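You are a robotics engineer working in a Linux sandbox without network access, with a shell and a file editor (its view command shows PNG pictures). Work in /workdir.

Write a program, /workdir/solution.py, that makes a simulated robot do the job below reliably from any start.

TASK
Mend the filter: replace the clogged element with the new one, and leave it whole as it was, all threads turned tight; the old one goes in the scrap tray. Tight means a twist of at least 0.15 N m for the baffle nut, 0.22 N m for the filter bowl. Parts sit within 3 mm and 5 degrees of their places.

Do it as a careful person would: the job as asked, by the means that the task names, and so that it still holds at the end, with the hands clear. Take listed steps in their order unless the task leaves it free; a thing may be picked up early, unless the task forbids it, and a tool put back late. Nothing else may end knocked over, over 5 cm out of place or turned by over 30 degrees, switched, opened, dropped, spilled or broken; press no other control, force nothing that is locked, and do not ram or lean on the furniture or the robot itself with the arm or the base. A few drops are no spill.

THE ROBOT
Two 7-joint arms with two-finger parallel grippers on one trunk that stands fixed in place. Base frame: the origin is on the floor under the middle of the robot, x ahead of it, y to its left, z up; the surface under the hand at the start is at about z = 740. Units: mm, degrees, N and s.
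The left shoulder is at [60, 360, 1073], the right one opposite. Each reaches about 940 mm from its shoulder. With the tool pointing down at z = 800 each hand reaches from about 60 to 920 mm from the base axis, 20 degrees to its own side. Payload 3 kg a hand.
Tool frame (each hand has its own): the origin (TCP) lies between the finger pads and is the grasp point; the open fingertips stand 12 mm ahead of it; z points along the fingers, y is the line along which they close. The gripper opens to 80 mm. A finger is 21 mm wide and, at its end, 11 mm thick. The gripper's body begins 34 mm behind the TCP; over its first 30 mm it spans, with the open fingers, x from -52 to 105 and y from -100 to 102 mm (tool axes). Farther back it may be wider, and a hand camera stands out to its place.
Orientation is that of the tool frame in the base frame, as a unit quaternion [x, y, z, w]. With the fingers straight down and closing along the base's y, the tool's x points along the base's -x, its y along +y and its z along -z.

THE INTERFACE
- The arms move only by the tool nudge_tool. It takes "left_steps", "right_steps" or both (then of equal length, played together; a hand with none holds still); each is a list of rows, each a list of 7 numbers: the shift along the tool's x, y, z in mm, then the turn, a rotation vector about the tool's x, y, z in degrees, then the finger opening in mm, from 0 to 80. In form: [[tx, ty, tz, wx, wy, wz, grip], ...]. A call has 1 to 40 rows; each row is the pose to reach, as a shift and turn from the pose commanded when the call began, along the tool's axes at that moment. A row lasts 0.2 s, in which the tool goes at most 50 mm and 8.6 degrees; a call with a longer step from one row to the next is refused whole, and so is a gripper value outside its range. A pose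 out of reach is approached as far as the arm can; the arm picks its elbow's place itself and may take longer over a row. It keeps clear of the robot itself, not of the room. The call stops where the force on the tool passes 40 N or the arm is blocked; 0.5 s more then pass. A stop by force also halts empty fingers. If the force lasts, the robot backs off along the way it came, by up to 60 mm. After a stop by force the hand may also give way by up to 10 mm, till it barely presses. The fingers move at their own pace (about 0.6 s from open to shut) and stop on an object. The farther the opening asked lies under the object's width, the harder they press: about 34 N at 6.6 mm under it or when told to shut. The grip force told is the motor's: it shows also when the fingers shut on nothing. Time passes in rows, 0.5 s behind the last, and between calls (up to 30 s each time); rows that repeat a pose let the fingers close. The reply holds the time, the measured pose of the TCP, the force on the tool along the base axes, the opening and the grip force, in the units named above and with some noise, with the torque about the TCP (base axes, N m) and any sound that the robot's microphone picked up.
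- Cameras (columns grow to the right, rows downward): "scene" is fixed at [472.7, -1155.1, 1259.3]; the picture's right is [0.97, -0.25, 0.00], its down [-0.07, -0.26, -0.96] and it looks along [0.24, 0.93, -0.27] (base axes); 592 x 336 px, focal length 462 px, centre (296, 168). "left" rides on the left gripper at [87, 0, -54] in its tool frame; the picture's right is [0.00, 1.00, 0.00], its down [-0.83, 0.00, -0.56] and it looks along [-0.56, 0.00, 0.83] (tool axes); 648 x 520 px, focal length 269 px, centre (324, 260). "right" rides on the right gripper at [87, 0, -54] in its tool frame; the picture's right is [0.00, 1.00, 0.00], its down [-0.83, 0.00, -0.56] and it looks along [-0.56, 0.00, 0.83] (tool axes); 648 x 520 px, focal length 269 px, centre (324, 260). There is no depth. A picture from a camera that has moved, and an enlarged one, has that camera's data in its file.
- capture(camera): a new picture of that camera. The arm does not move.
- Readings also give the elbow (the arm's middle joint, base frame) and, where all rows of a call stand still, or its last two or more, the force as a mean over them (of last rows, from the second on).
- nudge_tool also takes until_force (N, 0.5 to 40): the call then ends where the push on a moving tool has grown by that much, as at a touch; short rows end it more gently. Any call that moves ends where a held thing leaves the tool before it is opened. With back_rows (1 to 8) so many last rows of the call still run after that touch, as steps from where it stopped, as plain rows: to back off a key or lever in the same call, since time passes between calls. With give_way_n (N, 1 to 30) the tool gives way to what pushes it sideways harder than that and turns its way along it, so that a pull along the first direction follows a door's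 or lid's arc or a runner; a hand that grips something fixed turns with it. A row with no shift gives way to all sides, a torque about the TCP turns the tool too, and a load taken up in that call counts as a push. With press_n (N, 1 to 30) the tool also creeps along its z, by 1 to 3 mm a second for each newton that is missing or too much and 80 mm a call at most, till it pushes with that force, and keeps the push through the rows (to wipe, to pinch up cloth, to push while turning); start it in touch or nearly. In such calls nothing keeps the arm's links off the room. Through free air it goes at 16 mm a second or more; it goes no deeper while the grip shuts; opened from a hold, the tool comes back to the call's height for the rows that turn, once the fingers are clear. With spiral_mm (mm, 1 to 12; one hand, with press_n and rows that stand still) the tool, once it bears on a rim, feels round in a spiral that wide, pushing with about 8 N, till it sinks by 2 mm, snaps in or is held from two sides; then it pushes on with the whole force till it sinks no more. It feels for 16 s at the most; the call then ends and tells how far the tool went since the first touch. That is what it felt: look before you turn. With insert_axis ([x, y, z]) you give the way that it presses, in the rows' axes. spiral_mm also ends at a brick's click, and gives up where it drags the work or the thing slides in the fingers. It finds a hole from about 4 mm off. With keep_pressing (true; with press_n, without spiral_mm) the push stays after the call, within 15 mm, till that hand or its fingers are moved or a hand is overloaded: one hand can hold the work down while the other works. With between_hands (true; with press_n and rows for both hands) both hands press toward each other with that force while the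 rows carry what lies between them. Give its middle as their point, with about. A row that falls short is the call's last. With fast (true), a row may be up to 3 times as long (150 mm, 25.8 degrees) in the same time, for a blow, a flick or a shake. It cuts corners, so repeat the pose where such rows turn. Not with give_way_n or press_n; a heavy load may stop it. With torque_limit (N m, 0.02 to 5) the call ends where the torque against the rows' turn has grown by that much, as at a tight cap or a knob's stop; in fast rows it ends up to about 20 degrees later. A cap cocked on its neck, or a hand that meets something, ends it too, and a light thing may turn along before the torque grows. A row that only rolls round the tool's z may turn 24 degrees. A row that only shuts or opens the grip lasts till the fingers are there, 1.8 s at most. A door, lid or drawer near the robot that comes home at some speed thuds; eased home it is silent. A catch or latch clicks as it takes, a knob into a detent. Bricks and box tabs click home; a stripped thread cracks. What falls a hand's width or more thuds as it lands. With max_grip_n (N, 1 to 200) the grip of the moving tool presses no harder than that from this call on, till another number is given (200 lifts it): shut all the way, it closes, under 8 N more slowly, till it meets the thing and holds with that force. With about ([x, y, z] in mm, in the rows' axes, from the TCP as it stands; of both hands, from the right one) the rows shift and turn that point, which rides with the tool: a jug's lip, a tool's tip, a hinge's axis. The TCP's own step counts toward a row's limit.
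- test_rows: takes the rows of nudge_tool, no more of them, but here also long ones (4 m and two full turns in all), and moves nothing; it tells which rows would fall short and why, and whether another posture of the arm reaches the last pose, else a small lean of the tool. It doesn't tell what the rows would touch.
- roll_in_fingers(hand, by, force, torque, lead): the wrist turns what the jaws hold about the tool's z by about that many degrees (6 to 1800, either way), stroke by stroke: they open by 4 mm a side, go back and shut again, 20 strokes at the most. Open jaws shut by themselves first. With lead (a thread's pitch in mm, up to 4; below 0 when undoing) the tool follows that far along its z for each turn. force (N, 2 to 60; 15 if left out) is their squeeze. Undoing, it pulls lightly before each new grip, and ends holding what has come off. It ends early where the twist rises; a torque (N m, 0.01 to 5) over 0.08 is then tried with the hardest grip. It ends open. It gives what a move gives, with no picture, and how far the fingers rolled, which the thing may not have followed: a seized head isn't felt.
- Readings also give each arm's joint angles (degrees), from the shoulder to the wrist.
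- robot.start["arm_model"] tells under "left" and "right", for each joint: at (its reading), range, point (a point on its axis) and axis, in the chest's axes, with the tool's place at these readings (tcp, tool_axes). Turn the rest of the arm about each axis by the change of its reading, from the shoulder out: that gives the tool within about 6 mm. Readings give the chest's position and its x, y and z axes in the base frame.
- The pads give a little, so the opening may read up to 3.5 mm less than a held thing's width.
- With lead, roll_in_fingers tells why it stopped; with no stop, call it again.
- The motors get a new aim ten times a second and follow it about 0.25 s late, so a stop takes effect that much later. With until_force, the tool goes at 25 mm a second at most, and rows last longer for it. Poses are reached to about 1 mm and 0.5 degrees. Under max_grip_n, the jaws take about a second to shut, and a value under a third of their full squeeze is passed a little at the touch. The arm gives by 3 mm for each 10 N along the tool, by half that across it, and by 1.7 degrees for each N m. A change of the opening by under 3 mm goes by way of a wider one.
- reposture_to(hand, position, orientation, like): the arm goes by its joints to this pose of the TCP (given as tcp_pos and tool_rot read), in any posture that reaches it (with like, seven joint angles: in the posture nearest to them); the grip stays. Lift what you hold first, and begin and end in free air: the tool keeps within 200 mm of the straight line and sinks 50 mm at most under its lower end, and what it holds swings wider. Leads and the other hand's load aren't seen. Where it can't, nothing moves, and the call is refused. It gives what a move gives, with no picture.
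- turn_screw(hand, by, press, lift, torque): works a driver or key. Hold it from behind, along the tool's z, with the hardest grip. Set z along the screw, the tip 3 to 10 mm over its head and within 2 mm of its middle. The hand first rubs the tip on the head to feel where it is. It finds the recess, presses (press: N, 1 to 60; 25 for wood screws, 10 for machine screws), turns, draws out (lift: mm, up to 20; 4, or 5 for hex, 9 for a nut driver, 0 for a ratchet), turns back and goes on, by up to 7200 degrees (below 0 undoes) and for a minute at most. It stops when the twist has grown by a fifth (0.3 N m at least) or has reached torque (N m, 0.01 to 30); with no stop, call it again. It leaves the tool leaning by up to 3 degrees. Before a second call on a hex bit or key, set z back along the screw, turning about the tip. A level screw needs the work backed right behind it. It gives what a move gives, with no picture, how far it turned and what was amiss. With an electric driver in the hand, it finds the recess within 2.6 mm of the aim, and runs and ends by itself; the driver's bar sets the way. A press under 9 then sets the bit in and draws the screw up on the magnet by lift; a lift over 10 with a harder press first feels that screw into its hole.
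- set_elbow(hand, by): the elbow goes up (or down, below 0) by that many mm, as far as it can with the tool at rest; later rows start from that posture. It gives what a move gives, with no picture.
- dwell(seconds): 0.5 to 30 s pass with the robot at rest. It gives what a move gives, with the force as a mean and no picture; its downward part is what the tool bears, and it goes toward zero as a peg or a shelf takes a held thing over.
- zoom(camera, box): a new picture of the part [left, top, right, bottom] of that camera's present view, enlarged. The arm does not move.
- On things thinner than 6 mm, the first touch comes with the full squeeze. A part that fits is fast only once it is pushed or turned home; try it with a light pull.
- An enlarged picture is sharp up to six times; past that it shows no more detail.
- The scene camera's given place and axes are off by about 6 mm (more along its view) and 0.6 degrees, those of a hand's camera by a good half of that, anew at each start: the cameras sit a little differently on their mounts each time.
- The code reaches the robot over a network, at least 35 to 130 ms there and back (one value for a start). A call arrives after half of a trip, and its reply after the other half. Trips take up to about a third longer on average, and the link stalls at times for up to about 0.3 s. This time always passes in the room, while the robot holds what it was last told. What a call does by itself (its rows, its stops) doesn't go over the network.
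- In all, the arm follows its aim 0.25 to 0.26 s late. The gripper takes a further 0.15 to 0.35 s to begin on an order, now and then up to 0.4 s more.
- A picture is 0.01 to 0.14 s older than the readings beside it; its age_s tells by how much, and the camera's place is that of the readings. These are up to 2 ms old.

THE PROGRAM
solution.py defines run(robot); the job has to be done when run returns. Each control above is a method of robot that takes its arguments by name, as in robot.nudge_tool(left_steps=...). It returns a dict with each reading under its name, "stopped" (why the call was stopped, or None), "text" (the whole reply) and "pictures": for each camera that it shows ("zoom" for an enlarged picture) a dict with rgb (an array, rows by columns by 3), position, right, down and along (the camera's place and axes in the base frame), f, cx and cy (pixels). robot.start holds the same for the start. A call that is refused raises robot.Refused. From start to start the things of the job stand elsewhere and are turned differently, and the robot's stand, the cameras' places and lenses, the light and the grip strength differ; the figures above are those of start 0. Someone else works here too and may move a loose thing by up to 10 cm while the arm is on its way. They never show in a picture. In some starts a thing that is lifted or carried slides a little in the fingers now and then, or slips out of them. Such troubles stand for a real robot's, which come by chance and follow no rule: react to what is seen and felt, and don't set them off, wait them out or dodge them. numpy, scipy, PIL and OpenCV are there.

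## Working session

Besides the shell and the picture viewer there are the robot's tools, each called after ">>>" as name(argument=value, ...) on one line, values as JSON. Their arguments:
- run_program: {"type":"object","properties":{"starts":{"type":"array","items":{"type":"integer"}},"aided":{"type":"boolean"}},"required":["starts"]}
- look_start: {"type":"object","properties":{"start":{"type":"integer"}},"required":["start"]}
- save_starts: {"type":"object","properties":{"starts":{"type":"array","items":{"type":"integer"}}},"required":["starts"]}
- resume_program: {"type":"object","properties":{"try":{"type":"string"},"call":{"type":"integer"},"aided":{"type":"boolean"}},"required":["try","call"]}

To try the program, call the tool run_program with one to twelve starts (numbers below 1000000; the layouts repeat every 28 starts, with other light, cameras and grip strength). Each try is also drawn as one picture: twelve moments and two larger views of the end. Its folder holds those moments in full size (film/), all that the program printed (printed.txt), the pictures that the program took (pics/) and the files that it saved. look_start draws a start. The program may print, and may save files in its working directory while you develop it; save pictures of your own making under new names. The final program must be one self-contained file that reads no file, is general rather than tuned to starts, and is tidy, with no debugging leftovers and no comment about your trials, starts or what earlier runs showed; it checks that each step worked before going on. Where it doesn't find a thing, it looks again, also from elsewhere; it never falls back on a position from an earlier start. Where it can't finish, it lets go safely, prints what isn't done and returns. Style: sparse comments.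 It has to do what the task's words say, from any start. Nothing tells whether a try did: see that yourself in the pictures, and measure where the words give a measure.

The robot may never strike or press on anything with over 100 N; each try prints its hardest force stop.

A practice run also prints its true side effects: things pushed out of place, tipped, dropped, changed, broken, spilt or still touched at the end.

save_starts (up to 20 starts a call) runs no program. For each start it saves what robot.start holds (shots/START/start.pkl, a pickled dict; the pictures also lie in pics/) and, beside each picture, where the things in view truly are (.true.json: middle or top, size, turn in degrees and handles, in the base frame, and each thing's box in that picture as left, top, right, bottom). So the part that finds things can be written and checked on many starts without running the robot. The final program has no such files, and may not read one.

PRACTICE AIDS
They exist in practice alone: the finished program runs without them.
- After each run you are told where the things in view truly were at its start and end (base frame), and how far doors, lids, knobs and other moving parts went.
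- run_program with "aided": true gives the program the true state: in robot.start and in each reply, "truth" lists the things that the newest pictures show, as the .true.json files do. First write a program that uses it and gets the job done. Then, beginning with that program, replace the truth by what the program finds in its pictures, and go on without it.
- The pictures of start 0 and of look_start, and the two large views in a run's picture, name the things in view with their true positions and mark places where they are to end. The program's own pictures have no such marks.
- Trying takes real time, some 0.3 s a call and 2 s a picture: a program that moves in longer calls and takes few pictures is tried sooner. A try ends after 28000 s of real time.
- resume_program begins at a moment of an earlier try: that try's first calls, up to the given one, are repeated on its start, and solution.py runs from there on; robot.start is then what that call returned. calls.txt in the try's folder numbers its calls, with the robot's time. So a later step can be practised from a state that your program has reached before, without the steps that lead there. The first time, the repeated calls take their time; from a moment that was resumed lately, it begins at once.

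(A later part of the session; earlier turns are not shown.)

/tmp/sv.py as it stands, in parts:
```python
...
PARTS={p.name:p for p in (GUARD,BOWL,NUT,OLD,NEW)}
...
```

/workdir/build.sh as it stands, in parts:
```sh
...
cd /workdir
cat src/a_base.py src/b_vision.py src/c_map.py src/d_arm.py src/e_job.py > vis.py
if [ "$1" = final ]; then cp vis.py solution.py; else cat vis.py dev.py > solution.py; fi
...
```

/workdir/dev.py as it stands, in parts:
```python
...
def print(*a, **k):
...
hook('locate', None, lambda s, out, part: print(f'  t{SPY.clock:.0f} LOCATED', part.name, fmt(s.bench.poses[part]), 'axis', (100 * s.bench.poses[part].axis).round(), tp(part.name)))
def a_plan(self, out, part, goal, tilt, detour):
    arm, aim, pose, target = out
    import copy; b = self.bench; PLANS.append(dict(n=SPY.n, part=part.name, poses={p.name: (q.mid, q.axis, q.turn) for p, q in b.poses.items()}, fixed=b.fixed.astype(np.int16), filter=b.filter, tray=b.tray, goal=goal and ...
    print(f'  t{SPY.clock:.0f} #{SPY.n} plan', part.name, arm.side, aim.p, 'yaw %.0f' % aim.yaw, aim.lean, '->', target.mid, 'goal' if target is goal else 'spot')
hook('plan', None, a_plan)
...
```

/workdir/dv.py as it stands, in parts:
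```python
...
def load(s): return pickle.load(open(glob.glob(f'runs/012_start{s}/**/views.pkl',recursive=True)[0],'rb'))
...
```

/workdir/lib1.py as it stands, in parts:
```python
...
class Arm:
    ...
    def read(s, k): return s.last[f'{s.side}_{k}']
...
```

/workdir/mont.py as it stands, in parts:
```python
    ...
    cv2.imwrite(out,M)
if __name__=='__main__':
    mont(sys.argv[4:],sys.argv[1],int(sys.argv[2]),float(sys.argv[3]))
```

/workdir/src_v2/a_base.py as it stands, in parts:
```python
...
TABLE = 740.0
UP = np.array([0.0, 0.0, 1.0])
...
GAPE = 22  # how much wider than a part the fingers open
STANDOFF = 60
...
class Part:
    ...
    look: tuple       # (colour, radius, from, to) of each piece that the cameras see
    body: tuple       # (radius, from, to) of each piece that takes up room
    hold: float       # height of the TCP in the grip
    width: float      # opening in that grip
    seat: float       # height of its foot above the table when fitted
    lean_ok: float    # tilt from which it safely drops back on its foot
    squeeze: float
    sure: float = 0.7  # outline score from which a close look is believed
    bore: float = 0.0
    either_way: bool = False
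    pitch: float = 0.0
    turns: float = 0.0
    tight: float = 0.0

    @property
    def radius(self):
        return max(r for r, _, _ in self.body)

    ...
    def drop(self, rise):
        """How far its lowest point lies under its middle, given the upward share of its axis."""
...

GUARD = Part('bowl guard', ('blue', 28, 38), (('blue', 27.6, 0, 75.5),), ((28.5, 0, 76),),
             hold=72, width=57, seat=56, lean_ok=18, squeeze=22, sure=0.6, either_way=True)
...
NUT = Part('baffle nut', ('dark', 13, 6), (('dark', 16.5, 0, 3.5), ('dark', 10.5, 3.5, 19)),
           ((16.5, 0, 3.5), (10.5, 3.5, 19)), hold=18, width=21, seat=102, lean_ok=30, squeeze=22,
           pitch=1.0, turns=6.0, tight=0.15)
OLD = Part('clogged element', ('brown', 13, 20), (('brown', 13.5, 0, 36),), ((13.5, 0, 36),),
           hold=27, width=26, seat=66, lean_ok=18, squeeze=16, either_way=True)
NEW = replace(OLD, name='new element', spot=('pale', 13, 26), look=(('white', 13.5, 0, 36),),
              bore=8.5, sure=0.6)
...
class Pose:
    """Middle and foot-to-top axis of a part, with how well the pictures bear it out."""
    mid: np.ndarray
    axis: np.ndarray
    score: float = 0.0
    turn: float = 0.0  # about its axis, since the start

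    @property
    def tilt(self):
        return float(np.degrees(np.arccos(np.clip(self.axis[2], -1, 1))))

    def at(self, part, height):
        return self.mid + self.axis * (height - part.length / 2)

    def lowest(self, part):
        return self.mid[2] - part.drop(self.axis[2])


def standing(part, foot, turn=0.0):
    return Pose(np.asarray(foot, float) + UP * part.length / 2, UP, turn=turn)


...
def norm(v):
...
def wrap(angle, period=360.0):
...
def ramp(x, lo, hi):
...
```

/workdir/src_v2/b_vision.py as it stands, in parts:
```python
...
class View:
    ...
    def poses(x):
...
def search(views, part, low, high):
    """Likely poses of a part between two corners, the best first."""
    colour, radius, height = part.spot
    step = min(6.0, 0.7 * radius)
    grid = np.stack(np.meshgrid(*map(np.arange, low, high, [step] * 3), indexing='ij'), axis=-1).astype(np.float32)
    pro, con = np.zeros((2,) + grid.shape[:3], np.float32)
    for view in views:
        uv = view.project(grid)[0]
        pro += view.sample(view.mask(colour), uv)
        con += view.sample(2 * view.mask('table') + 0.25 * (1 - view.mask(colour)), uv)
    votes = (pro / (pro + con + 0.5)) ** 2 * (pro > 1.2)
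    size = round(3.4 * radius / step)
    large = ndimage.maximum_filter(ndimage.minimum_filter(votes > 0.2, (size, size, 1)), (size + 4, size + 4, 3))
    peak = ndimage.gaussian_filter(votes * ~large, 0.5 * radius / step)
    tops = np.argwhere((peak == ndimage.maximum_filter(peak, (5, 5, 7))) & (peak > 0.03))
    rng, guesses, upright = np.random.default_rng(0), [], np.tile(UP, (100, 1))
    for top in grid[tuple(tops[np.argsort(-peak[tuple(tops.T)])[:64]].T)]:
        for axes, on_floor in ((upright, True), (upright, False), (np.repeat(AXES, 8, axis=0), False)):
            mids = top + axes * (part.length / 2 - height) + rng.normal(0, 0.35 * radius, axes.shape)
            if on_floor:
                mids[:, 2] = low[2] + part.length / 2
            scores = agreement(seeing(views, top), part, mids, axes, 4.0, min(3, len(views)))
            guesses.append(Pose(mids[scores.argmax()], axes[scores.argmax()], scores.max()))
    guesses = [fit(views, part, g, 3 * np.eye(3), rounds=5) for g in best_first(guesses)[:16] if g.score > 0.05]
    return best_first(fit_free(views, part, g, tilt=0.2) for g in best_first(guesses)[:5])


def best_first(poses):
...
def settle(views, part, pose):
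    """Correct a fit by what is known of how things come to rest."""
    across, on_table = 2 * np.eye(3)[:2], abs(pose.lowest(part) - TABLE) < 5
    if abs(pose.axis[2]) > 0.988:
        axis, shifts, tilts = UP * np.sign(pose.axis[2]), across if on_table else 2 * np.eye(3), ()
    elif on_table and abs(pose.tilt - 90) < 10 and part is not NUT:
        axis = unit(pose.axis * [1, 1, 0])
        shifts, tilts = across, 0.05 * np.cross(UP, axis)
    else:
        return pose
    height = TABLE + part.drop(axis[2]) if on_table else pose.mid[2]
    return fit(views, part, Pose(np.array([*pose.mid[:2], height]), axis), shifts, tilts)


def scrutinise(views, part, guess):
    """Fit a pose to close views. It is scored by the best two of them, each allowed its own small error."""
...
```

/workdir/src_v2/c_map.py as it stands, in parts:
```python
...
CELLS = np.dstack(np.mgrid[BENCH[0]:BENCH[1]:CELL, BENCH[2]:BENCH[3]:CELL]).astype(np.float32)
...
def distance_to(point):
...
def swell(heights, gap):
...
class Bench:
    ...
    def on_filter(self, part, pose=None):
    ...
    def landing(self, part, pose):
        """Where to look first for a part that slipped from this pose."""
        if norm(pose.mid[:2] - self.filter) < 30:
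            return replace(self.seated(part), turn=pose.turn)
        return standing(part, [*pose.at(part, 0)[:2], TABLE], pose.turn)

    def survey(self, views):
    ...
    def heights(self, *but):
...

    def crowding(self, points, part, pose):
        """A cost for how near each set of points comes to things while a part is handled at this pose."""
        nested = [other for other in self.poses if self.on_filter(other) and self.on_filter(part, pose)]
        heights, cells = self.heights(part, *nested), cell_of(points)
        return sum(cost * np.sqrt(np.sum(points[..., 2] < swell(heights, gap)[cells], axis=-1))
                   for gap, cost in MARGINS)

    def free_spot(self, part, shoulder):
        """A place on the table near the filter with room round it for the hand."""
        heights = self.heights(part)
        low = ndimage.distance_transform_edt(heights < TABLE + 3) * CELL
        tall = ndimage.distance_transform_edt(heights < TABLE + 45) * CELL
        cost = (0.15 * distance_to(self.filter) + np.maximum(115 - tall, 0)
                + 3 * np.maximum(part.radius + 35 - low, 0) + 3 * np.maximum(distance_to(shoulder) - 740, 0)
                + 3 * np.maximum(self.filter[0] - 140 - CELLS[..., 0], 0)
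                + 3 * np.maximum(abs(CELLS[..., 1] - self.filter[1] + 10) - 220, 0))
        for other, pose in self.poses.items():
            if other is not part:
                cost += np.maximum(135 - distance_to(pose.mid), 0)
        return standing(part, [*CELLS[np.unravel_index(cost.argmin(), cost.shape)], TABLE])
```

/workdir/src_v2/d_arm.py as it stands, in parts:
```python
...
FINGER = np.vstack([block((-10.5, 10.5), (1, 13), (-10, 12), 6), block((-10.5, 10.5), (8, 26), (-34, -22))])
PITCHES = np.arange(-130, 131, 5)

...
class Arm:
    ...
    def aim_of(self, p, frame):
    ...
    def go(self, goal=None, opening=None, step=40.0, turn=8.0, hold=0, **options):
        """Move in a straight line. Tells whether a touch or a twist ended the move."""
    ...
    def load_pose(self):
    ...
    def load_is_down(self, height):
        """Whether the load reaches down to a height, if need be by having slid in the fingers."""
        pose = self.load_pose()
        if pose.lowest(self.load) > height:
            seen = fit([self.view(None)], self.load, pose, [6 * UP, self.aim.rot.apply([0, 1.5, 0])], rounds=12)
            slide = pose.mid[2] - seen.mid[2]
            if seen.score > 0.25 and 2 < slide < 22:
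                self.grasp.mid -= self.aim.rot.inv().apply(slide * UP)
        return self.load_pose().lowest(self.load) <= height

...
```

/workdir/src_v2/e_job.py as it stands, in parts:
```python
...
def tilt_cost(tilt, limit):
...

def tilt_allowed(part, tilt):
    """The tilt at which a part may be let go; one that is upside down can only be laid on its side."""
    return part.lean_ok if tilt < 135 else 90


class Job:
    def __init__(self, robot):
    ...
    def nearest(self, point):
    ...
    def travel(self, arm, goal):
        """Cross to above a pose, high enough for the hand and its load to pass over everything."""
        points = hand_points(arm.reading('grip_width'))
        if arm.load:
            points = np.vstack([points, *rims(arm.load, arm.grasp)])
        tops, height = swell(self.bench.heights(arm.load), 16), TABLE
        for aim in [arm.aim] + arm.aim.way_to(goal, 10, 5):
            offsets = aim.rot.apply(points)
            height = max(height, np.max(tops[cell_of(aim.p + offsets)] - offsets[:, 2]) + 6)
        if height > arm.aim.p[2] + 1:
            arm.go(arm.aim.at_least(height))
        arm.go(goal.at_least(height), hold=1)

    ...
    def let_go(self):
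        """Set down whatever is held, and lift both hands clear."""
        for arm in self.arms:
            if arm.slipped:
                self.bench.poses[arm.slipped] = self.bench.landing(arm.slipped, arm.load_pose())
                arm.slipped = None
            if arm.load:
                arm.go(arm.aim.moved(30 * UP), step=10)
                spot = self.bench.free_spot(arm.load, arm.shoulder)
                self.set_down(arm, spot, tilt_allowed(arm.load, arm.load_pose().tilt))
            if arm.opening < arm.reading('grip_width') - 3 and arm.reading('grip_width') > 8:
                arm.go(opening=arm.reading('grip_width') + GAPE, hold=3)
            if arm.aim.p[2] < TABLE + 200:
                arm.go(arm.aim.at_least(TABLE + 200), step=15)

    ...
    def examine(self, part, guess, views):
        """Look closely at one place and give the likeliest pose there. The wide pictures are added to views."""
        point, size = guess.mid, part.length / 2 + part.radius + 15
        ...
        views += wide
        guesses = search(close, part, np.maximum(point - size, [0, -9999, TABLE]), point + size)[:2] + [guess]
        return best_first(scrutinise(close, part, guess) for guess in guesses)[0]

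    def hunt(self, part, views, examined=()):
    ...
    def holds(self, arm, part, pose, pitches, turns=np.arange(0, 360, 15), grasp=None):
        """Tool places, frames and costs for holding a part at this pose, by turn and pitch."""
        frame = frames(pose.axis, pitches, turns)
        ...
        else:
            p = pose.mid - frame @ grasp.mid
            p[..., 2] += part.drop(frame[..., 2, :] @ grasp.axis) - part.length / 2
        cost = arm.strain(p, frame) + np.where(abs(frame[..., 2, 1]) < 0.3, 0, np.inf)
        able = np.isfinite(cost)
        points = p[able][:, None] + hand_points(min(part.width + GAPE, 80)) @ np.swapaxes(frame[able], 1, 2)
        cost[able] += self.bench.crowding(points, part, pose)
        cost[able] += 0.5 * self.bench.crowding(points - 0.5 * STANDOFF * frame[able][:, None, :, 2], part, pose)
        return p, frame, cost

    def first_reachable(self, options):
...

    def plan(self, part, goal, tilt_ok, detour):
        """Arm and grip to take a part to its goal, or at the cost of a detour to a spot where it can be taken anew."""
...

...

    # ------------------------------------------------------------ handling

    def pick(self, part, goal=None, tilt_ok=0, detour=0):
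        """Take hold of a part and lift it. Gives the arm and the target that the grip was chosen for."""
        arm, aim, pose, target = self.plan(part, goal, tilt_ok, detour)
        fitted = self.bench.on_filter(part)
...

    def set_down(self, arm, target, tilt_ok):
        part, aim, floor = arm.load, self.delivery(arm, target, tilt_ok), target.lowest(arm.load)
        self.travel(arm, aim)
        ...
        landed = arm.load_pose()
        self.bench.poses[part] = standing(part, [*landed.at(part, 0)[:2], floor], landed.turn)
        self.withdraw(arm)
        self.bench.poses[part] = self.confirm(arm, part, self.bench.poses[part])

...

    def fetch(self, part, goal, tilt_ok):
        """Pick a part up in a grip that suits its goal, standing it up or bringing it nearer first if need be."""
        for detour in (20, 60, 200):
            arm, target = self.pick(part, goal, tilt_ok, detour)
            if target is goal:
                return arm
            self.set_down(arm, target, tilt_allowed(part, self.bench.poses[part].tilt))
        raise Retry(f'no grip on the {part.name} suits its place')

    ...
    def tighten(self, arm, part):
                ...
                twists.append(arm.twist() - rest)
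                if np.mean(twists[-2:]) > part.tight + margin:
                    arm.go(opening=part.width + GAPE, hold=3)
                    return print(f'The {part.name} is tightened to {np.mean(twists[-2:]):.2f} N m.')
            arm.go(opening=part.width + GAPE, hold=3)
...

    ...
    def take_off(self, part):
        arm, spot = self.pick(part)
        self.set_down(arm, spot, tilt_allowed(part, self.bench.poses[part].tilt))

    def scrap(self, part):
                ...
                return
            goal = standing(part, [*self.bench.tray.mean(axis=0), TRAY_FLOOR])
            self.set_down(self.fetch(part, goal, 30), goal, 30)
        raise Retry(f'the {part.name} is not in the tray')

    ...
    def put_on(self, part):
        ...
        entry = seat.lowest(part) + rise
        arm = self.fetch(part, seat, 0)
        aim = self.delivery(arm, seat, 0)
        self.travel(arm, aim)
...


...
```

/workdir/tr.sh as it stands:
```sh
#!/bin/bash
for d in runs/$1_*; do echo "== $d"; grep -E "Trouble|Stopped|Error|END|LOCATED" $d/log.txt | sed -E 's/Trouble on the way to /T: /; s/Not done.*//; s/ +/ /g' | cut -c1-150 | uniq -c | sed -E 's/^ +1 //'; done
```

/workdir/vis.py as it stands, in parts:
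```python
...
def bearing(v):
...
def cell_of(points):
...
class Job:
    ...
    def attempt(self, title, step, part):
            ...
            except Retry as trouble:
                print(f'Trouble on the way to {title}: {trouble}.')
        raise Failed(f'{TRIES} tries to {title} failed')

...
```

```bash
cd /workdir; for d in runs/023_*; do echo "== $d"; grep -E "INJECTED|slipped|LOCATED|Stopped" $d/log.txt | grep -v "^Trouble.*INJECTED" | sed -E 's/ +/ /g; s/Trouble on the way to /T: /; s/F\[.*INJECTED SLIP/SLIP/; s/Not done.*//; s/\[[^]]*\] t[0-9]+ s[0-9.]+ axis \[[^]]*\]//' | cut -c1-110 | uniq | awk '/SLIP/{print; getline; print; getline; if ($0 ~ /Stopped|SLIP/) print}' ; done 2>&1 | head -130
```

```text
== runs/023_start11
 t142 r [731.6, 11.2, 971.0] w0.2 SLIP 
T: take off the bowl guard: the bowl guard slipped from the fingers.
 t541 r [591.7, -61.5, 800.8] w0.0 SLIP 
T: take off the baffle nut: the baffle nut slipped from the fingers.
== runs/023_start13
 t109 r [679.4, -249.1, 929.4] w0.1 SLIP 
T: take off the bowl guard: the bowl guard slipped from the fingers.
 t547 r [590.9, -154.5, 894.1] w0.0 SLIP 
T: take off the baffle nut: the baffle nut slipped from the fingers.
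 t740 r [583.8, -58.1, 881.7] w0.2 SLIP 
T: fit the new element: the new element slipped from the fingers.
 t1267 r [729.2, -101.3, 991.9] w0.0 SLIP 
T: fit the bowl guard: the bowl guard slipped from the fingers.
== runs/023_start17
 t110 r [730.0, 11.0, 993.0] w0.1 SLIP 
T: take off the bowl guard: the bowl guard slipped from the fingers.
 t640 r [746.7, -59.2, 904.8] w1.0 SLIP 
T: fit the new element: the new element slipped from the fingers.
== runs/023_start19
 t252 r [730.7, 9.6, 953.2] w0.0 SLIP 
T: take off the filter bowl: the filter bowl slipped from the fingers.
 t608 r [585.7, 157.4, 894.5] w0.0 SLIP ['heard: thud']
T: take off the baffle nut: the baffle nut slipped from the fingers.
Stopped: the baffle nut was not found. 
== runs/023_start22
 t109 r [665.8, -219.2, 991.2] w0.0 SLIP 
T: take off the bowl guard: the bowl guard slipped from the fingers.
 t507 r [591.6, -117.8, 785.2] w0.0 SLIP 
T: take off the baffle nut: the baffle nut slipped from the fingers.
 t1019 r [729.8, -89.8, 887.2] w45.3 SLIP 
 t1186 r [730.2, -89.8, 992.5] w0.0 SLIP 
== runs/023_start23
 t251 r [625.3, -218.4, 939.8] w0.2 SLIP 
T: take off the filter bowl: the filter bowl slipped from the fingers.
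 t663 r [802.4, -123.8, 905.7] w0.0 SLIP 
T: fit the new element: the new element slipped from the fingers.
 t1239 r [729.7, -89.2, 961.1] w0.0 SLIP 
T: fit the bowl guard: the bowl guard slipped from the fingers.
== runs/023_start25
 t107 r [670.1, -196.1, 996.3] w0.1 SLIP 
T: take off the bowl guard: the bowl guard slipped from the fingers.
 t307 r [625.3, 87.0, 954.6] w0.2 SLIP 
T: take off the filter bowl: the filter bowl slipped from the fingers.
== runs/023_start26
 t466 r [713.0, -139.6, 897.3] w0.0 SLIP 
T: take off the baffle nut: the baffle nut slipped from the fingers.
 t632 l [797.6, 36.4, 903.4] w0.0 SLIP 
T: put the clogged element in the scrap tray: the clogged element slipped from the fingers.
 t1021 r [731.0, -91.3, 956.3] w0.0 SLIP 
T: fit the filter bowl: the filter bowl slipped from the fingers.
 t1333 r [651.0, 59.4, 996.0] w0.0 SLIP 
T: fit the bowl guard: the bowl guard slipped from the fingers.
== runs/023_start27
 t243 r [654.7, 58.7, 953.5] w0.0 SLIP 
T: take off the filter bowl: the filter bowl slipped from the fingers.
== runs/023_start3
 t104 r [729.4, -40.6, 883.7] w55.7 SLIP 
T: take off the bowl guard: the bowl guard slipped from the fingers.
Stopped: the bowl guard was not found. 
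== runs/023_start6
 t254 r [590.5, -182.3, 894.9] w0.0 SLIP 
T: take off the filter bowl: the filter bowl slipped from the fingers.
== runs/023_start8
 t112 r [629.6, 93.5, 905.0] w0.1 SLIP 
T: take off the bowl guard: the bowl guard slipped from the fingers.
 t324 r [598.9, -144.9, 875.8] w0.0 SLIP 
T: take off the filter bowl: the filter bowl slipped from the fingers.
 t680 l [730.5, -40.3, 905.2] w0.2 SLIP 
T: put the clogged element in the scrap tray: the clogged element slipped from the fingers.
 t1185 r [711.0, -55.0, 955.3] w0.0 SLIP ['heard: thud']
T: fit the filter bowl: the filter bowl slipped from the fingers.
```

```bash
cd /workdir; python3 - <<'EOF'
import re
def sub(path, old, new, n=1):
    s = open(path).read()
    assert s.count(old) >= 1, (path, old)
    assert n == 0 or s.count(old) == n, (path, old, s.count(old))
    open(path, 'w').write(s.replace(old, new))
A, B, C, D, E = ['src/' + f for f in ('a_base.py', 'b_vision.py', 'c_map.py', 'd_arm.py', 'e_job.py')]
sub(A, "    bore: float = 0.0\n", "    rest: float = 90.0  # tilt when it lies on its side\n    bore: float = 0.0\n")
sub(A, "           pitch=1.0, turns=6.0, tight=0.15)", "           rest=108, pitch=1.0, turns=6.0, tight=0.15)")
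sub(A, "    turn: float = 0.0  # about its axis, since the start\n", "    turn: float = 0.0  # about its axis, since the start\n    slack: float = 0.0  # of a target: how far tilted from it the part may be let go\n")
sub(A, '''        return self.mid[2] - part.drop(self.axis[2])
''', '''        return self.mid[2] - part.drop(self.axis[2])

    def flipped(self, part):
        """Turned end for end, with its widest piece left in place."""
        return Pose(2 * self.at(part, np.mean(part.body[0][1:])) - self.mid, -self.axis)
''')
sub(A, '''def standing(part, foot, turn=0.0):
    return Pose(np.asarray(foot, float) + UP * part.length / 2, UP, turn=turn)
''', '''def standing(part, foot, **more):
    return Pose(np.asarray(foot, float) + UP * part.length / 2, UP, **more)
''')
sub(B, "elif on_table and abs(pose.tilt - 90) < 10 and part is not NUT:", "elif on_table and abs(pose.tilt - 90) < 10 and part.rest == 90:")
sub(B, '''min(3, len(views)))
            guesses.append''', '''min(3, len(views)))
            scores[mids[:, 2] - part.drop(axes[:, 2]) < TABLE - 15] = 0
            guesses.append''')
sub(C, "        return standing(part, [*pose.at(part, 0)[:2], TABLE], pose.turn)\n", '''        return standing(part, [*pose.at(part, 0)[:2], TABLE], turn=pose.turn)

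    def doubt(self, part, pose):
        """How much less a pose is believed for being sunk in the table, afloat, or far from the filter."""
        low = pose.lowest(part)
        support = self.heights(part)[distance_to(pose.mid) < part.radius + 6].max(initial=TABLE)
        return (0.4 * ramp(TABLE - low, 4, 12) + 0.2 * ramp(low - support, 4, 10)
                + 0.2 * ramp(norm(pose.mid[:2] - self.filter), 320, 600))
''')
sub(C, '''    def crowding(self''', '''    def skyline(self, load):
        """The heights to keep above in crossing. Far from the filter, thin things may have been missed."""
        tops = swell(self.heights(load), 16)
        if self.filter is None:
            return tops
        return np.where(distance_to(self.filter) > 400, np.maximum(tops, TABLE + 212), tops)

    def crowding(self''')
sub(C, '''    def free_spot(self, part, shoulder):
        """A place on the table near the filter with room round it for the hand."""''', '''    def free_spots(self, part, shoulder):
        """The part standing, and lying with its top to the robot, at a place with room round it for the hand."""''')
sub(C, "                + 3 * np.maximum(self.filter[0] - 140 - CELLS[..., 0], 0)\n", "                + np.interp(self.filter[0] - CELLS[..., 0], (50, 140, 250), (0, 25, 355))\n")
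sub(C, "        return standing(part, [*CELLS[np.unravel_index(cost.argmin(), cost.shape)], TABLE])\n", '''        place = CELLS[np.unravel_index(cost.argmin(), cost.shape)]
        side = Rot.from_euler('y', -part.rest, degrees=True).apply(UP)
        return (standing(part, [*place, TABLE], slack=part.lean_ok),
                Pose(np.array([*place, TABLE + part.drop(side[2])]), side, slack=15))
''')
sub(D, "PITCHES = np.arange(-130, 131, 5)", "PITCHES = np.arange(-180, 180, 5)")
sub(D, "if seen.score > 0.25 and 2 < slide < 22:", "if seen.score > 0.18 and 2 < slide < 22:")
sub(E, '''def tilt_allowed(part, tilt):
    """The tilt at which a part may be let go; one that is upside down can only be laid on its side."""
    return part.lean_ok if tilt < 135 else 90


''', '')
sub(E, "tops, height = swell(self.bench.heights(arm.load), 16), TABLE", "tops, height = self.bench.skyline(arm.load), TABLE")
sub(E, '''                spot = self.bench.free_spot(arm.load, arm.shoulder)
                self.set_down(arm, spot, tilt_allowed(arm.load, arm.load_pose().tilt))
''', '''                upright, lying = self.bench.free_spots(arm.load, arm.shoulder)
                self.set_down(arm, upright if arm.grasp.tilt > 125 - arm.load.lean_ok / 2 else lying)
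''')
sub(E, '''        return best_first(scrutinise(close, part, guess) for guess in guesses)[0]
''', '''        poses = best_first(scrutinise(close, part, guess) for guess in guesses)
        if not part.either_way:
            poses.append(scrutinise(close, part, poses[0].flipped(part)))
        return best_first(replace(pose, score=pose.score - self.bench.doubt(part, pose)) for pose in poses)[0]
''')
sub(E, "            p[..., 2] += part.drop(frame[..., 2, :] @ grasp.axis) - part.length / 2\n", "            p[..., 2] += part.drop(frame[..., 2, :] @ grasp.axis) - part.drop(pose.axis[2])\n")
sub(E, '''        cost[able] += self.bench.crowding(points, part, pose)
        cost[able] += 0.5 * self.bench.crowding(points - 0.5 * STANDOFF * frame[able][:, None, :, 2], part, pose)
''', '''        for back, weight in ((0, 1), (STANDOFF / 2, 0.5), (STANDOFF, 0.5)):
            cost[able] += weight * self.bench.crowding(points - back * frame[able][:, None, :, 2], part, pose)
''')
s = open(E).read()
i, j = s.index("    def plan(self"), s.index("    # ------------------------------------------------------------ handling")
s = s[:i] + '''    def plan(self, part, goal, detour):
        """Arm and grip to take a part to its goal, or at the cost of a detour to a spot where it can be taken anew."""
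        pose, options = self.bench.poses[part], []
        ends = [pose] + [Pose(pose.mid, -pose.axis)] * (part in (OLD, NEW) and pose.tilt > 60)
        screwed = part.pitch and self.bench.on_filter(part)
        main, tilts = self.nearest(self.bench.filter), abs(wrap(PITCHES[:, None] - PITCHES))
        for arm in [main] if screwed else self.arms:
            upright, lying = self.bench.free_spots(part, arm.shoulder)
            targets = [(upright, detour)] + [(lying, detour + 20)] * (pose.tilt > 45)
            targets += [(goal, 0)] * (goal is not None and (arm is main or not part.pitch))
            grips = [(end, *self.holds(arm, part, end, PITCHES)) for end in ends]
            for target, extra in targets:
                placing = self.holds(arm, part, target, PITCHES)[2].min(axis=0) + tilt_cost(tilts, target.slack)
                placing = np.where(tilts <= target.slack, placing, np.inf).min(axis=1)
                placing += extra + 0.1 * abs(PITCHES) + 2 * (PITCHES != 0) + (arm is not main)
                placing[abs(PITCHES) > (0 if screwed else 180 if target.slack else 30)] = np.inf
                for end, p, frame, taking in grips:
                    cost = taking + placing
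                    cost += sum(6 * ramp(np.sum(frame * miss, axis=(2, 3)), 2.7, 3) for miss in self.misses)
                    for i in zip(*np.unravel_index(np.argsort(cost, axis=None)[:30], cost.shape)):
                        aim = arm.aim_of(p[i], frame[i])
                        options.append((cost[i] + 0.004 * abs(aim.yaw - arm.aim.yaw), arm, aim, end, target))
        return self.first_reachable(options)

    def delivery(self, arm, target):
        """The tool pose that brings the load to a target, within its slack. The guard keeps its turn."""
        pitch = np.degrees(np.arctan2(arm.grasp.axis[0], -arm.grasp.axis[2]))
        tilts = np.arange(-(target.slack // 3), target.slack // 3 + 1) * 3.0
        keep = arm.load is GUARD and target.tilt < 45
        turns = np.arange(-180, 180, 60 if keep else 15)
        p, frame, cost = self.holds(arm, arm.load, target, pitch + tilts, turns - keep * arm.grasp.turn, arm.grasp)
        cost += tilt_cost(tilts, target.slack) + 0.03 * keep * abs(turns[:, None])
        aims = {i: arm.aim_of(p[i], frame[i]) for i in np.ndindex(cost.shape)}
        return self.first_reachable((cost[i] + 0.01 * abs(aim.yaw - arm.aim.yaw), arm, aim) for i, aim in aims.items())[1]

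''' + s[j:]
open(E, 'w').write(s)
sub(E, "def pick(self, part, goal=None, tilt_ok=0, detour=0):", "def pick(self, part, goal=None, detour=0):")
sub(E, "self.plan(part, goal, tilt_ok, detour)", "self.plan(part, goal, detour)")
sub(E, '''    def set_down(self, arm, target, tilt_ok):
        part, aim, floor = arm.load, self.delivery(arm, target, tilt_ok), target.lowest(arm.load)''', '''    def set_down(self, arm, target):
        part, aim, floor = arm.load, self.delivery(arm, target), target.lowest(arm.load)''')
sub(E, '''        self.bench.poses[part] = standing(part, [*landed.at(part, 0)[:2], floor], landed.turn)
''', '''        place = landed.at(part, 0) if target.tilt < 45 else landed.mid
        self.bench.poses[part] = Pose(np.array([*place[:2], target.mid[2]]), target.axis, turn=landed.turn)
''')
sub(E, '''    def fetch(self, part, goal, tilt_ok):''', '''    def fetch(self, part, goal):''')
sub(E, '''        for detour in (20, 60, 200):
            arm, target = self.pick(part, goal, tilt_ok, detour)''', '''        for detour in (20, 50, 100, 200):
            arm, target = self.pick(part, goal, detour)''')
sub(E, "            self.set_down(arm, target, tilt_allowed(part, self.bench.poses[part].tilt))\n", "            self.set_down(arm, target)\n")
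sub(E, '''        arm, spot = self.pick(part)
        self.set_down(arm, spot, tilt_allowed(part, self.bench.poses[part].tilt))
''', '''        self.set_down(*self.pick(part))
''')
sub(E, '''TRAY_FLOOR])
            self.set_down(self.fetch(part, goal, 30), goal, 30)''', '''TRAY_FLOOR], slack=30)
            self.set_down(self.fetch(part, goal), goal)''')
sub(E, '''        arm = self.fetch(part, seat, 0)
        aim = self.delivery(arm, seat, 0)''', '''        arm = self.fetch(part, seat)
        aim = self.delivery(arm, seat)''')
sub(E, '''                if np.mean(twists[-2:]) > part.tight + margin:
                    arm.go(opening=part.width + GAPE, hold=3)
                    return print(f'The {part.name} is tightened to {np.mean(twists[-2:]):.2f} N m.')''', '''                if max(np.mean(twists[-2:]), twists[-1] - 0.03) > part.tight + margin:
                    arm.go(opening=part.width + GAPE, hold=3)
                    return print(f'The {part.name} is tightened to {twists[-1]:.2f} N m.')''')
sub('dev.py', "def a_plan(self, out, part, goal, tilt, detour):", "def a_plan(self, out, part, goal, detour):")
sub('dev.py', "goal=goal and (goal.mid, goal.axis), tilt=tilt,", "goal=goal and (goal.mid, goal.axis), tilt=goal.slack if goal else 0,")
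sub('dev.py', "'goal' if target is goal else 'spot')", "'goal' if target is goal else 'spot' if target.tilt < 45 else 'LYING')")
EOF
./build.sh; ls /tmp/*.py; cat /tmp/mock.py | head -40
```

```text
1211 vis.py
/tmp/c.py
/tmp/common.py
/tmp/dims.py
/tmp/exp.py
/tmp/exp1.py
/tmp/exp2.py
/tmp/exp3.py
/tmp/h.py
/tmp/hand.py
/tmp/mock.py
/tmp/n.py
/tmp/sv.py
/tmp/t1.py
/tmp/t10.py
/tmp/t11.py
/tmp/t12.py
/tmp/t13.py
/tmp/t14.py
/tmp/t15.py
/tmp/t16.py
/tmp/t17.py
/tmp/t2.py
/tmp/t3.py
/tmp/t4.py
/tmp/t5.py
/tmp/t6.py
/tmp/t7.py
/tmp/t8.py
/tmp/t9.py
from common import *
import vis, pickle
class Mock:
    class Refused(Exception): pass
    def __init__(s,st):
        s.start=dict(pickle.load(open(f'/workdir/shots/{st}/start.pkl','rb'))); s.state={k:v for k,v in s.start.items() if k!='pictures'}; s.state['stopped']=None; s.job=None; s.t=0
    def test_rows(s,**k): return {'every row is in reach':1}
    def dwell(s,seconds): 
        s.n=getattr(s,'n',0)+1
        return {**s.state,'left_wrist_torque':[0,0,s.n*0.02],'right_wrist_torque':[0,0,s.n*0.02]}
    def roll_in_fingers(s,hand,by,**k):
        return {**s.state,'stopped':'it has come off' if by<0 else 'the twist','fingers rolled':2000}
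    def nudge_tool(s,**k):
        side='left' if 'left_steps' in k else 'right'; arm=[a for a in s.job.arms if a.side==side][0]
        rows=np.array(k[side+'_steps']); assert len(rows)<=40; s.t+=0.2*len(rows)+0.5
        prev=np.vstack([np.zeros(7),rows[:-1]])
        assert np.linalg.norm(rows[:,:3]-prev[:,:3],axis=1).max()<50
        assert np.degrees((Rot.from_rotvec(prev[:,3:6],degrees=True).inv()*Rot.from_rotvec(rows[:,3:6],degrees=True)).magnitude()).max()<8.6
        r=rows[-1]; p=arm.aim.p+arm.aim.rot.apply(r[:3]); R=arm.aim.rot*Rot.from_rotvec(r[3:6],degrees=True)
        st=dict(s.state); st['stopped']=None
        if k.get('until_force')==3: p=p+14*UP; st['stopped']='touch'
        y,l=yaw_and_lean(R); y=arm.middle_yaw(p)+wrap(y-arm.middle_yaw(p))
        st[side+'_tcp_pos']=p; st[side+'_tool_rot']=R.as_quat(); st[side+'_joint angles']=[0]*6+[arm.sign*(y-bearing(p-arm.shoulder))]
        st[side+'_grip_width']=r[6] if r[6]>0 else s.part.width; st[side+'_gripper_force']=0 if r[6]>0 else 20
        s.state=st; return st
def trial(st,mod=None,quiet=False):
    T,P,allv,views=prep(st); r=Mock(st); job=Job(r); r.job=job; b=job.bench
    n=T['new element']; c=np.array(n['centre'])
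    b.filter=P[:2]; b.poses={p:b.seated(p) for p in (OLD,NUT,BOWL,GUARD)}
    b.poses[NEW]=settle(views,NEW,search(views,NEW,[c[0]-30,c[1]-30,740],c+30)[0]); b.survey(views); b.tray=find_tray(views)
    if mod: mod(job)
    job.survey=lambda:None
    job.confirm=lambda arm,part,pose:pose
    job.hover=lambda arm,*a:views[0]
    op=job.plan; od=job.delivery; of=job.first_reachable
    def fr(o):
        job.c=min(x[0] for x in o); return of(o)
    def plan(part,g,t):
        r.part=part; t0=time.time(); o=op(part,g,t); a=o[1]
        if not quiet or part is NEW or part is OLD: print('  plan',part.name[:7],o[0].side,a.p.round(),round(a.yaw),a.lean.round(),'->',o[3].mid.round(),'c%.1f'%job.c,'%.1fs'%(time.time()-t0))
```

```bash
cd /workdir; cat > /tmp/pl.py <<'EOF'
from sv import *
import vis
class Mock:
    class Refused(Exception): pass
    def __init__(s): s.start=dict(pickle.load(open('/workdir/shots/0/start.pkl','rb')))
def job_of(d):
    job=Job(Mock()); b=job.bench
    b.poses={PARTS[k]:Pose(v[0],v[1],turn=v[2]) for k,v in d['poses'].items()}; b.fixed=d['fixed'].astype(np.float32); b.filter=d['filter']; b.tray=d['tray']
    for a,s in zip(job.arms,d['shoulders']): a.shoulder=s
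    return job
def show(job,part,goal,detour):
    res={}
    def fr(options):
        for c,arm,aim,end,t in sorted(options,key=lambda o:o[0]):
            k='goal' if t is goal else 'up' if t.tilt<45 else 'lie'
            if k not in res: res[k]=(c,arm,aim,end,t)
    job.first_reachable=fr; t0=time.time(); job.plan(part,goal,detour)
    p=job.bench.poses[part]
    print(' ',part.name[-7:],p.mid.round(),'t%.0f'%p.tilt,'az%.0f'%bearing(p.axis),'|',' '.join(f"{k}:{v[0]:.0f}({v[1].side[0]} l{norm(v[2].lean):.0f})" for k,v in res.items()),'%.1fs'%(time.time()-t0), [v[4].mid.round() for k,v in res.items() if k=='up'])
    return res
def plans(run): return pickle.load(open(f'/workdir/runs/{run}/plans.pkl','rb'))
if __name__=='__main__':
  for run in sys.argv[1:]:
    print(run); seen=set()
    for d in plans(run):
        job=job_of(d); part=PARTS[d['part']]; p=job.bench.poses[part]
        if p.tilt<20: continue
        key=(part.name,*(p.mid//6))
        if key in seen: continue
        seen.add(key)
        goal=d['goal'] and Pose(*d['goal'],slack=d['tilt'])
        res=show(job,part,goal,d['detour'])
        if next(iter(res))=='lie':
            job.bench.poses[part]=replace(res['lie'][4],slack=0); print('    then',end=''); show(job,part,goal,d['detour'])
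EOF
cd /tmp; ls /workdir/shots | head -3; python3 pl.py $(cd /workdir/runs; ls -d 023_*)
```

```text
0
1
10
023_start11
  fle nut [731.   8. 859.] t35 az-42 | goal:5(r l16) up:30(r l16) 1.0s [array([590., -60., 750.])]
  fle nut [729.   7. 858.] t40 az-99 | goal:1(r l40) up:27(r l40) 0.4s [array([590., -60., 750.])]
  fle nut [730.  10. 850.] t180 az0 | lie:67(r l55) up:inf(r l0) goal:inf(r l0) 0.7s [array([590., -60., 750.])]
    then  fle nut [590. -60. 754.] t108 az180 | up:57(r l28) lie:70(r l28) goal:inf(r l72) 0.6s [array([590., -60., 750.])]
  fle nut [617. -72. 749.] t169 az-119 | lie:123(l l46) up:inf(r l11) goal:inf(r l11) 0.7s [array([590., -60., 750.])]
    then  fle nut [696. 218. 754.] t108 az180 | lie:76(l l13) up:108(l l28) goal:inf(r l72) 0.6s [array([696., 218., 750.])]
  fle nut [595. -65. 752.] t106 az-13 | lie:76(r l16) up:86(r l26) goal:inf(r l74) 0.5s [array([590., -60., 750.])]
    then  fle nut [590. -60. 754.] t108 az180 | up:57(r l28) lie:70(r l28) goal:inf(r l72) 0.5s [array([590., -60., 750.])]
023_start13
  l guard [ 703. -293.  768.] t90 az-62 | lie:32(r l10) up:36(r l25) 0.4s [array([ 686., -250.,  778.])]
    then  l guard [ 686. -250.  768.] t90 az180 | up:11(l l55) lie:29(r l25) 0.4s [array([688.,  72., 778.])]
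  element [ 651. -104.  754.] t90 az-10 | up:46(r l45) lie:78(l l15) goal:inf(r l90) 0.6s [array([ 782., -192.,  758.])]
023_start17
023_start19
  er bowl [750.  27. 877.] t37 az38 | up:6(l l11) 0.5s [array([786., 214., 791.])]
023_start22
  l guard [ 697. -245.  768.] t90 az-70 | up:16(r l25) lie:30(r l15) 0.6s [array([ 702., -254.,  778.])]
  l guard [741. -69. 899.] t34 az62 | goal:5(r l17) up:25(r l17) 0.8s [array([ 702., -254.,  778.])]
023_start23
  er bowl [ 641. -259.  764.] t90 az-69 | up:20(r l25) lie:33(r l15) 0.5s [array([ 724., -256.,  791.])]
  element [ 806. -152.  754.] t90 az-69 | up:49(r l20) lie:75(r l20) goal:inf(r l90) 0.7s [array([590., -56., 758.])]
023_start25
  er bowl [737. -65. 750.] t22 az-114 | up:202(r l36) 0.3s [array([638.,  98., 791.])]
  er bowl [739. -61. 752.] t29 az-112 | up:213(r l38) 0.3s [array([638.,  98., 791.])]
023_start26
  fle nut [ 739. -418.  754.] t50 az109 | up:44(r l55) lie:645(r l10) 0.4s [array([ 798., -322.,  750.])]
  er bowl [ 702. -176.  764.] t90 az-165 | up:32(l l50) lie:53(r l25) goal:inf(r l90) 0.6s [array([ 590., -154.,  791.])]
  l guard [699.  87. 768.] t90 az31 | up:35(l l25) lie:51(l l20) goal:inf(r l90) 0.7s [array([684.,  70., 778.])]
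023_start27
  er bowl [709.  -3. 764.] t90 az-85 | lie:76(l l15) up:306(l l29) 0.5s [array([702.,  74., 791.])]
    then  er bowl [702.  74. 764.] t90 az180 | up:10(r l30) lie:30(r l30) 0.4s [array([666.,  64., 791.])]
023_start3
023_start6
  er bowl [ 629. -145.  764.] t90 az45 | lie:36(r l5) up:167(r l29) 0.5s [array([662.,  70., 791.])]
    then  er bowl [662.  70. 764.] t90 az180 | up:10(r l30) lie:30(r l30) 0.5s [array([662.,  70., 791.])]
023_start8
  l guard [702. 131. 768.] t90 az28 | up:17(l l20) lie:33(l l20) 0.5s [array([700., 124., 778.])]
  fle nut [596.  35. 735.] t161 az138 | lie:195(r l32) up:inf(r l19) 0.7s [array([590.,  34., 750.])]
    then  fle nut [590.  34. 754.] t108 az180 | up:37(r l28) lie:50(r l33) 0.5s [array([590.,  34., 750.])]
  er bowl [721. -70. 755.] t22 az-28 | goal:194(r l48) up:210(r l52) 0.5s [array([ 700., -204.,  791.])]
  er bowl [726. -70. 750.] t21 az-30 | goal:174(r l47) up:185(r l56) 0.5s [array([ 700., -204.,  791.])]
  er bowl [738.  -0. 760.] t23 az-148 | goal:147(r l21) up:162(l l32) 0.5s [array([ 598., -144.,  791.])]
```

```bash
cd /workdir; cat > /tmp/ed.py <<'EOF'
def sub(path, old, new, n=1):
    s = open(path).read()
    assert s.count(old) >= 1, (path, old)
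    assert n == 0 or s.count(old) == n, (path, old, s.count(old))
    open(path, 'w').write(s.replace(old, new))
def between(path, a, b, new):
    s = open(path).read(); i = s.index(a); j = s.index(b, i)
    open(path, 'w').write(s[:i] + new + s[j:])
A, B, C, D, E = ['/workdir/src/' + f for f in ('a_base.py', 'b_vision.py', 'c_map.py', 'd_arm.py', 'e_job.py')]
DEV = '/workdir/dev.py'
EOF
cd /tmp; python3 - <<'EOF'
from ed import *
between(C, "        side = Rot.from_euler('y'", "\n\n\n", "X") if False else None
s = open(C).read(); i = s.index("        side = Rot.from_euler('y'")
open(C, 'w').write(s[:i] + '''        axes = [Rot.from_euler('yz', (part.rest, turn), degrees=True).apply(UP) for turn in (180, 120, -120)]
        return (standing(part, [*place, TABLE], slack=part.lean_ok),
                *(Pose(np.array([*place, TABLE + part.drop(axis[2])]), axis, slack=15) for axis in axes))
''')
sub(C, "The part standing, and lying with its top to the robot, at a place", "The part standing, then lying in several ways, at a place")
sub(E, "upright, lying = self.bench.free_spots(arm.load, arm.shoulder)", "upright, lying, *_ = self.bench.free_spots(arm.load, arm.shoulder)")
between(E, "    def plan(self", "    def delivery(", '''    def placing(self, arm, part, target):
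        """The cost of letting a part go at a target, by the pitch of the grip."""
        tilts = abs(wrap(PITCHES[:, None] - PITCHES))
        cost = self.holds(arm, part, target, PITCHES)[2].min(axis=0) + tilt_cost(tilts, target.slack)
        return np.where(tilts <= target.slack, cost, np.inf).min(axis=1) + 0.1 * abs(PITCHES) + 2 * (PITCHES != 0)

    def targets(self, arm, part, goal, detour):
        """Where an arm could take a part, each with its cost by the pitch of the grip."""
        upright, *lying = self.bench.free_spots(part, arm.shoulder)
        stand = self.placing(arm, part, upright) + detour
        yield upright, stand
        for target in lying if self.bench.poses[part].tilt > 45 else ():
            lay = self.placing(arm, part, target)
            yield target, lay + np.min(lay + stand) + detour / 2
        if goal and (arm is self.nearest(self.bench.filter) or not part.pitch):
            yield goal, np.where(abs(PITCHES) <= (180 if goal.slack else 30), self.placing(arm, part, goal), np.inf)

    def plan(self, part, goal, detour):
        """Arm and grip to take a part to its goal, or at the cost of a detour to a spot where it can be taken anew."""
        pose, main, options = self.bench.poses[part], self.nearest(self.bench.filter), []
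        ends = [pose] + [Pose(pose.mid, -pose.axis)] * (part in (OLD, NEW) and pose.tilt > 60)
        screwed = part.pitch and self.bench.on_filter(part)
        for arm in [main] if screwed else self.arms:
            targets = list(self.targets(arm, part, goal, detour))
            for end in ends:
                p, frame, taking = self.holds(arm, part, end, PITCHES)
                taking += sum(6 * ramp(np.sum(frame * miss, axis=(2, 3)), 2.7, 3) for miss in self.misses)
                taking[:, (PITCHES != 0) & bool(screwed)] = np.inf
                for target, placing in targets:
                    cost = taking + placing + (arm is not main)
                    for i in zip(*np.unravel_index(np.argsort(cost, axis=None)[:30], cost.shape)):
                        aim = arm.aim_of(p[i], frame[i])
                        options.append((cost[i] + 0.004 * abs(aim.yaw - arm.aim.yaw), arm, aim, end, target))
        return self.first_reachable(options)

''')
EOF
cd /workdir; ./build.sh; cd /tmp;  python3 pl.py $(cd /workdir/runs; ls -d 023_*) | sed 's/\[array.*//'
```

```text
1222 vis.py
023_start11
  fle nut [731.   8. 859.] t35 az-42 | goal:5(r l16) up:30(r l16) 3.0s 
  fle nut [729.   7. 858.] t40 az-99 | goal:1(r l40) up:27(r l40) 0.6s 
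  fle nut [730.  10. 850.] t180 az0 | lie:97(r l55) up:inf(r l0) goal:inf(r l0) 1.2s 
    then  fle nut [590. -60. 754.] t108 az180 | up:57(r l28) lie:100(r l28) goal:inf(r l72) 1.2s 
  fle nut [617. -72. 749.] t169 az-119 | lie:157(r l46) up:inf(r l11) goal:inf(r l11) 1.7s 
    then  fle nut [590. -60. 754.] t108 az180 | up:57(r l28) lie:100(r l28) goal:inf(r l72) 1.5s 
  fle nut [595. -65. 752.] t106 az-13 | up:86(r l26) lie:106(r l16) goal:inf(r l74) 0.9s 
023_start13
  l guard [ 703. -293.  768.] t90 az-62 | lie:30(r l10) up:36(r l25) 1.0s 
    then  l guard [ 686. -250.  768.] t90 az180 | up:11(l l55) lie:26(r l25) 0.6s 
  element [ 651. -104.  754.] t90 az-10 | up:46(r l45) lie:95(l l45) goal:inf(r l90) 0.8s 
023_start17
023_start19
  er bowl [750.  27. 877.] t37 az38 | up:6(l l11) 1.3s 
023_start22
  l guard [ 697. -245.  768.] t90 az-70 | up:16(r l25) lie:27(r l15) 0.6s 
  l guard [741. -69. 899.] t34 az62 | goal:5(r l17) up:25(r l17) 0.6s 
023_start23
  er bowl [ 641. -259.  764.] t90 az-69 | up:20(r l25) lie:31(r l15) 0.6s 
  element [ 806. -152.  754.] t90 az-69 | up:49(r l20) lie:91(r l20) goal:inf(r l90) 0.9s 
023_start25
  er bowl [737. -65. 750.] t22 az-114 | up:202(r l36) 0.4s 
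  er bowl [739. -61. 752.] t29 az-112 | up:213(r l38) 0.4s 
023_start26
  fle nut [ 739. -418.  754.] t50 az109 | up:44(r l55) lie:682(r l10) 1.3s 
  er bowl [ 702. -176.  764.] t90 az-165 | up:32(l l50) lie:57(l l50) goal:inf(r l90) 1.1s 
  l guard [699.  87. 768.] t90 az31 | up:35(l l25) lie:57(l l20) goal:inf(r l90) 0.9s 
023_start27
  er bowl [709.  -3. 764.] t90 az-85 | lie:73(l l15) up:306(l l29) 0.7s 
    then  er bowl [702.  74. 764.] t90 az180 | up:10(r l30) lie:26(r l30) 0.7s 
023_start3
023_start6
  er bowl [ 629. -145.  764.] t90 az45 | lie:31(r l5) up:167(r l29) 0.5s 
    then  er bowl [662.  70. 764.] t90 az180 | up:10(r l30) lie:26(r l30) 0.6s 
023_start8
  l guard [702. 131. 768.] t90 az28 | up:17(l l20) lie:29(l l15) 0.6s 
  fle nut [596.  35. 735.] t161 az138 | lie:214(r l32) up:inf(r l19) 0.9s 
    then  fle nut [590.  34. 754.] t108 az180 | up:37(r l28) lie:69(r l33) 0.7s 
  er bowl [721. -70. 755.] t22 az-28 | goal:194(r l48) up:210(r l52) 0.5s 
  er bowl [726. -70. 750.] t21 az-30 | goal:174(r l47) up:185(r l56) 0.6s 
  er bowl [738.  -0. 760.] t23 az-148 | goal:147(r l21) up:162(l l32) 0.5s 
```

```bash
cd /tmp; cat > t20.py <<'EOF'
from pl import *
np.set_printoptions(precision=0)
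d=[d for d in plans('023_start11') if d['part']=='baffle nut' and abs(d['poses']['baffle nut'][0][0]-617)<2][0]
job=job_of(d); arm=job.arms[0]; sel=abs(PITCHES)>=115
print(PITCHES[sel])
for pose in (job.bench.poses[NUT], Pose(np.array([617,-72,749.5]),-UP)):
  print('take',job.holds(arm,NUT,pose,PITCHES)[2].min(0)[sel])
for t in job.bench.free_spots(NUT,arm.shoulder)[1:]:
    print(t.mid,bearing(t.axis),job.holds(arm,NUT,t,PITCHES)[2].min(0)[sel]); print('   ',job.placing(arm,NUT,t)[sel])
h=job.bench.heights(NUT); print(h[cell_of(np.array([[617+i,-72+j] for i in range(-40,41,10) for j in range(-40,41,10)]))].reshape(9,9))
EOF
python3 t20.py
```

```text
[-180 -175 -170 -165 -160 -155 -150 -145 -140 -135 -130 -125 -120 -115  115  120  125  130  135  140  145  150  155  160  165  170  175]
take [ 78.  70.  62.  87.  91.  86.  78.  71.  68.  69.  68.  59.  63. 113. 424. 320. 259. 170. 128.  82.  70.  77.  86.  94. 102. 104. 103.]
take [ 19.  14.  12.  11.  11.  11.  10.  10.  10.  10.  11.  63.  inf  inf  inf  inf 387. 288. 213. 133.  81.  11.  11.  11.  11.  12.  14.]
[590. -60. 754.] 180.0 [ inf  inf  inf  inf 436. 354. 239. 167.  79.  39.  14.  12.  12.  12.  12.  12.  11.  11.  12.  55.  89. 124. 171. 212.  inf  inf  inf]
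    [ inf 460. 378. 262. 190. 101.  61.  35.  32.  30.  28.  27.  26.  26.  25.  26.  25.  26.  27.  29.  30.  33.  76. 111. 147. 194. 236.]
[590. -60. 754.] 119.99999999999999 [ inf  inf  inf  inf 375. 289. 177. 122.  26.  24.  23.  19.  17.  15.  16.  16.  15.  15.  15.  14.  16.  52. 105. 169.  inf  inf  inf]
    [ inf 399. 312. 200. 144.  48.  45.  43.  39.  37.  34.  32.  30.  29.  30.  30.  29.  30.  30.  30.  32.  34.  36.  38.  74. 128. 193.]
[590. -60. 754.] -119.99999999999999 [ inf  inf  inf  inf 381. 295. 171. 121.  77.  78.  85.  94. 101. 106.  14.  13.  11.  12.  11.  10.  11.  14. 102. 166.  inf  inf  inf]
    [ inf 405. 318. 194. 144.  98.  96.  94.  93.  93.  94.  95.  97. 103.  27.  26.  26.  27.  26.  26.  27.  28.  30.  33.  37. 125. 189.]
[[740. 740. 740. 740. 740. 740. 740. 740. 740.]
 [740. 740. 740. 740. 740. 740. 740. 740. 740.]
 [740. 740. 740. 740. 740. 740. 740. 740. 740.]
 [740. 740. 740. 740. 740. 740. 740. 740. 740.]
 [740. 740. 740. 740. 740. 740. 740. 740. 740.]
 [740. 740. 740. 740. 740. 740. 740. 740. 740.]
 [740. 740. 740. 740. 740. 740. 740. 740. 740.]
 [740. 740. 740. 740. 740. 740. 740. 740. 740.]
 [740. 740. 740. 740. 740. 740. 740. 740. 740.]]
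```

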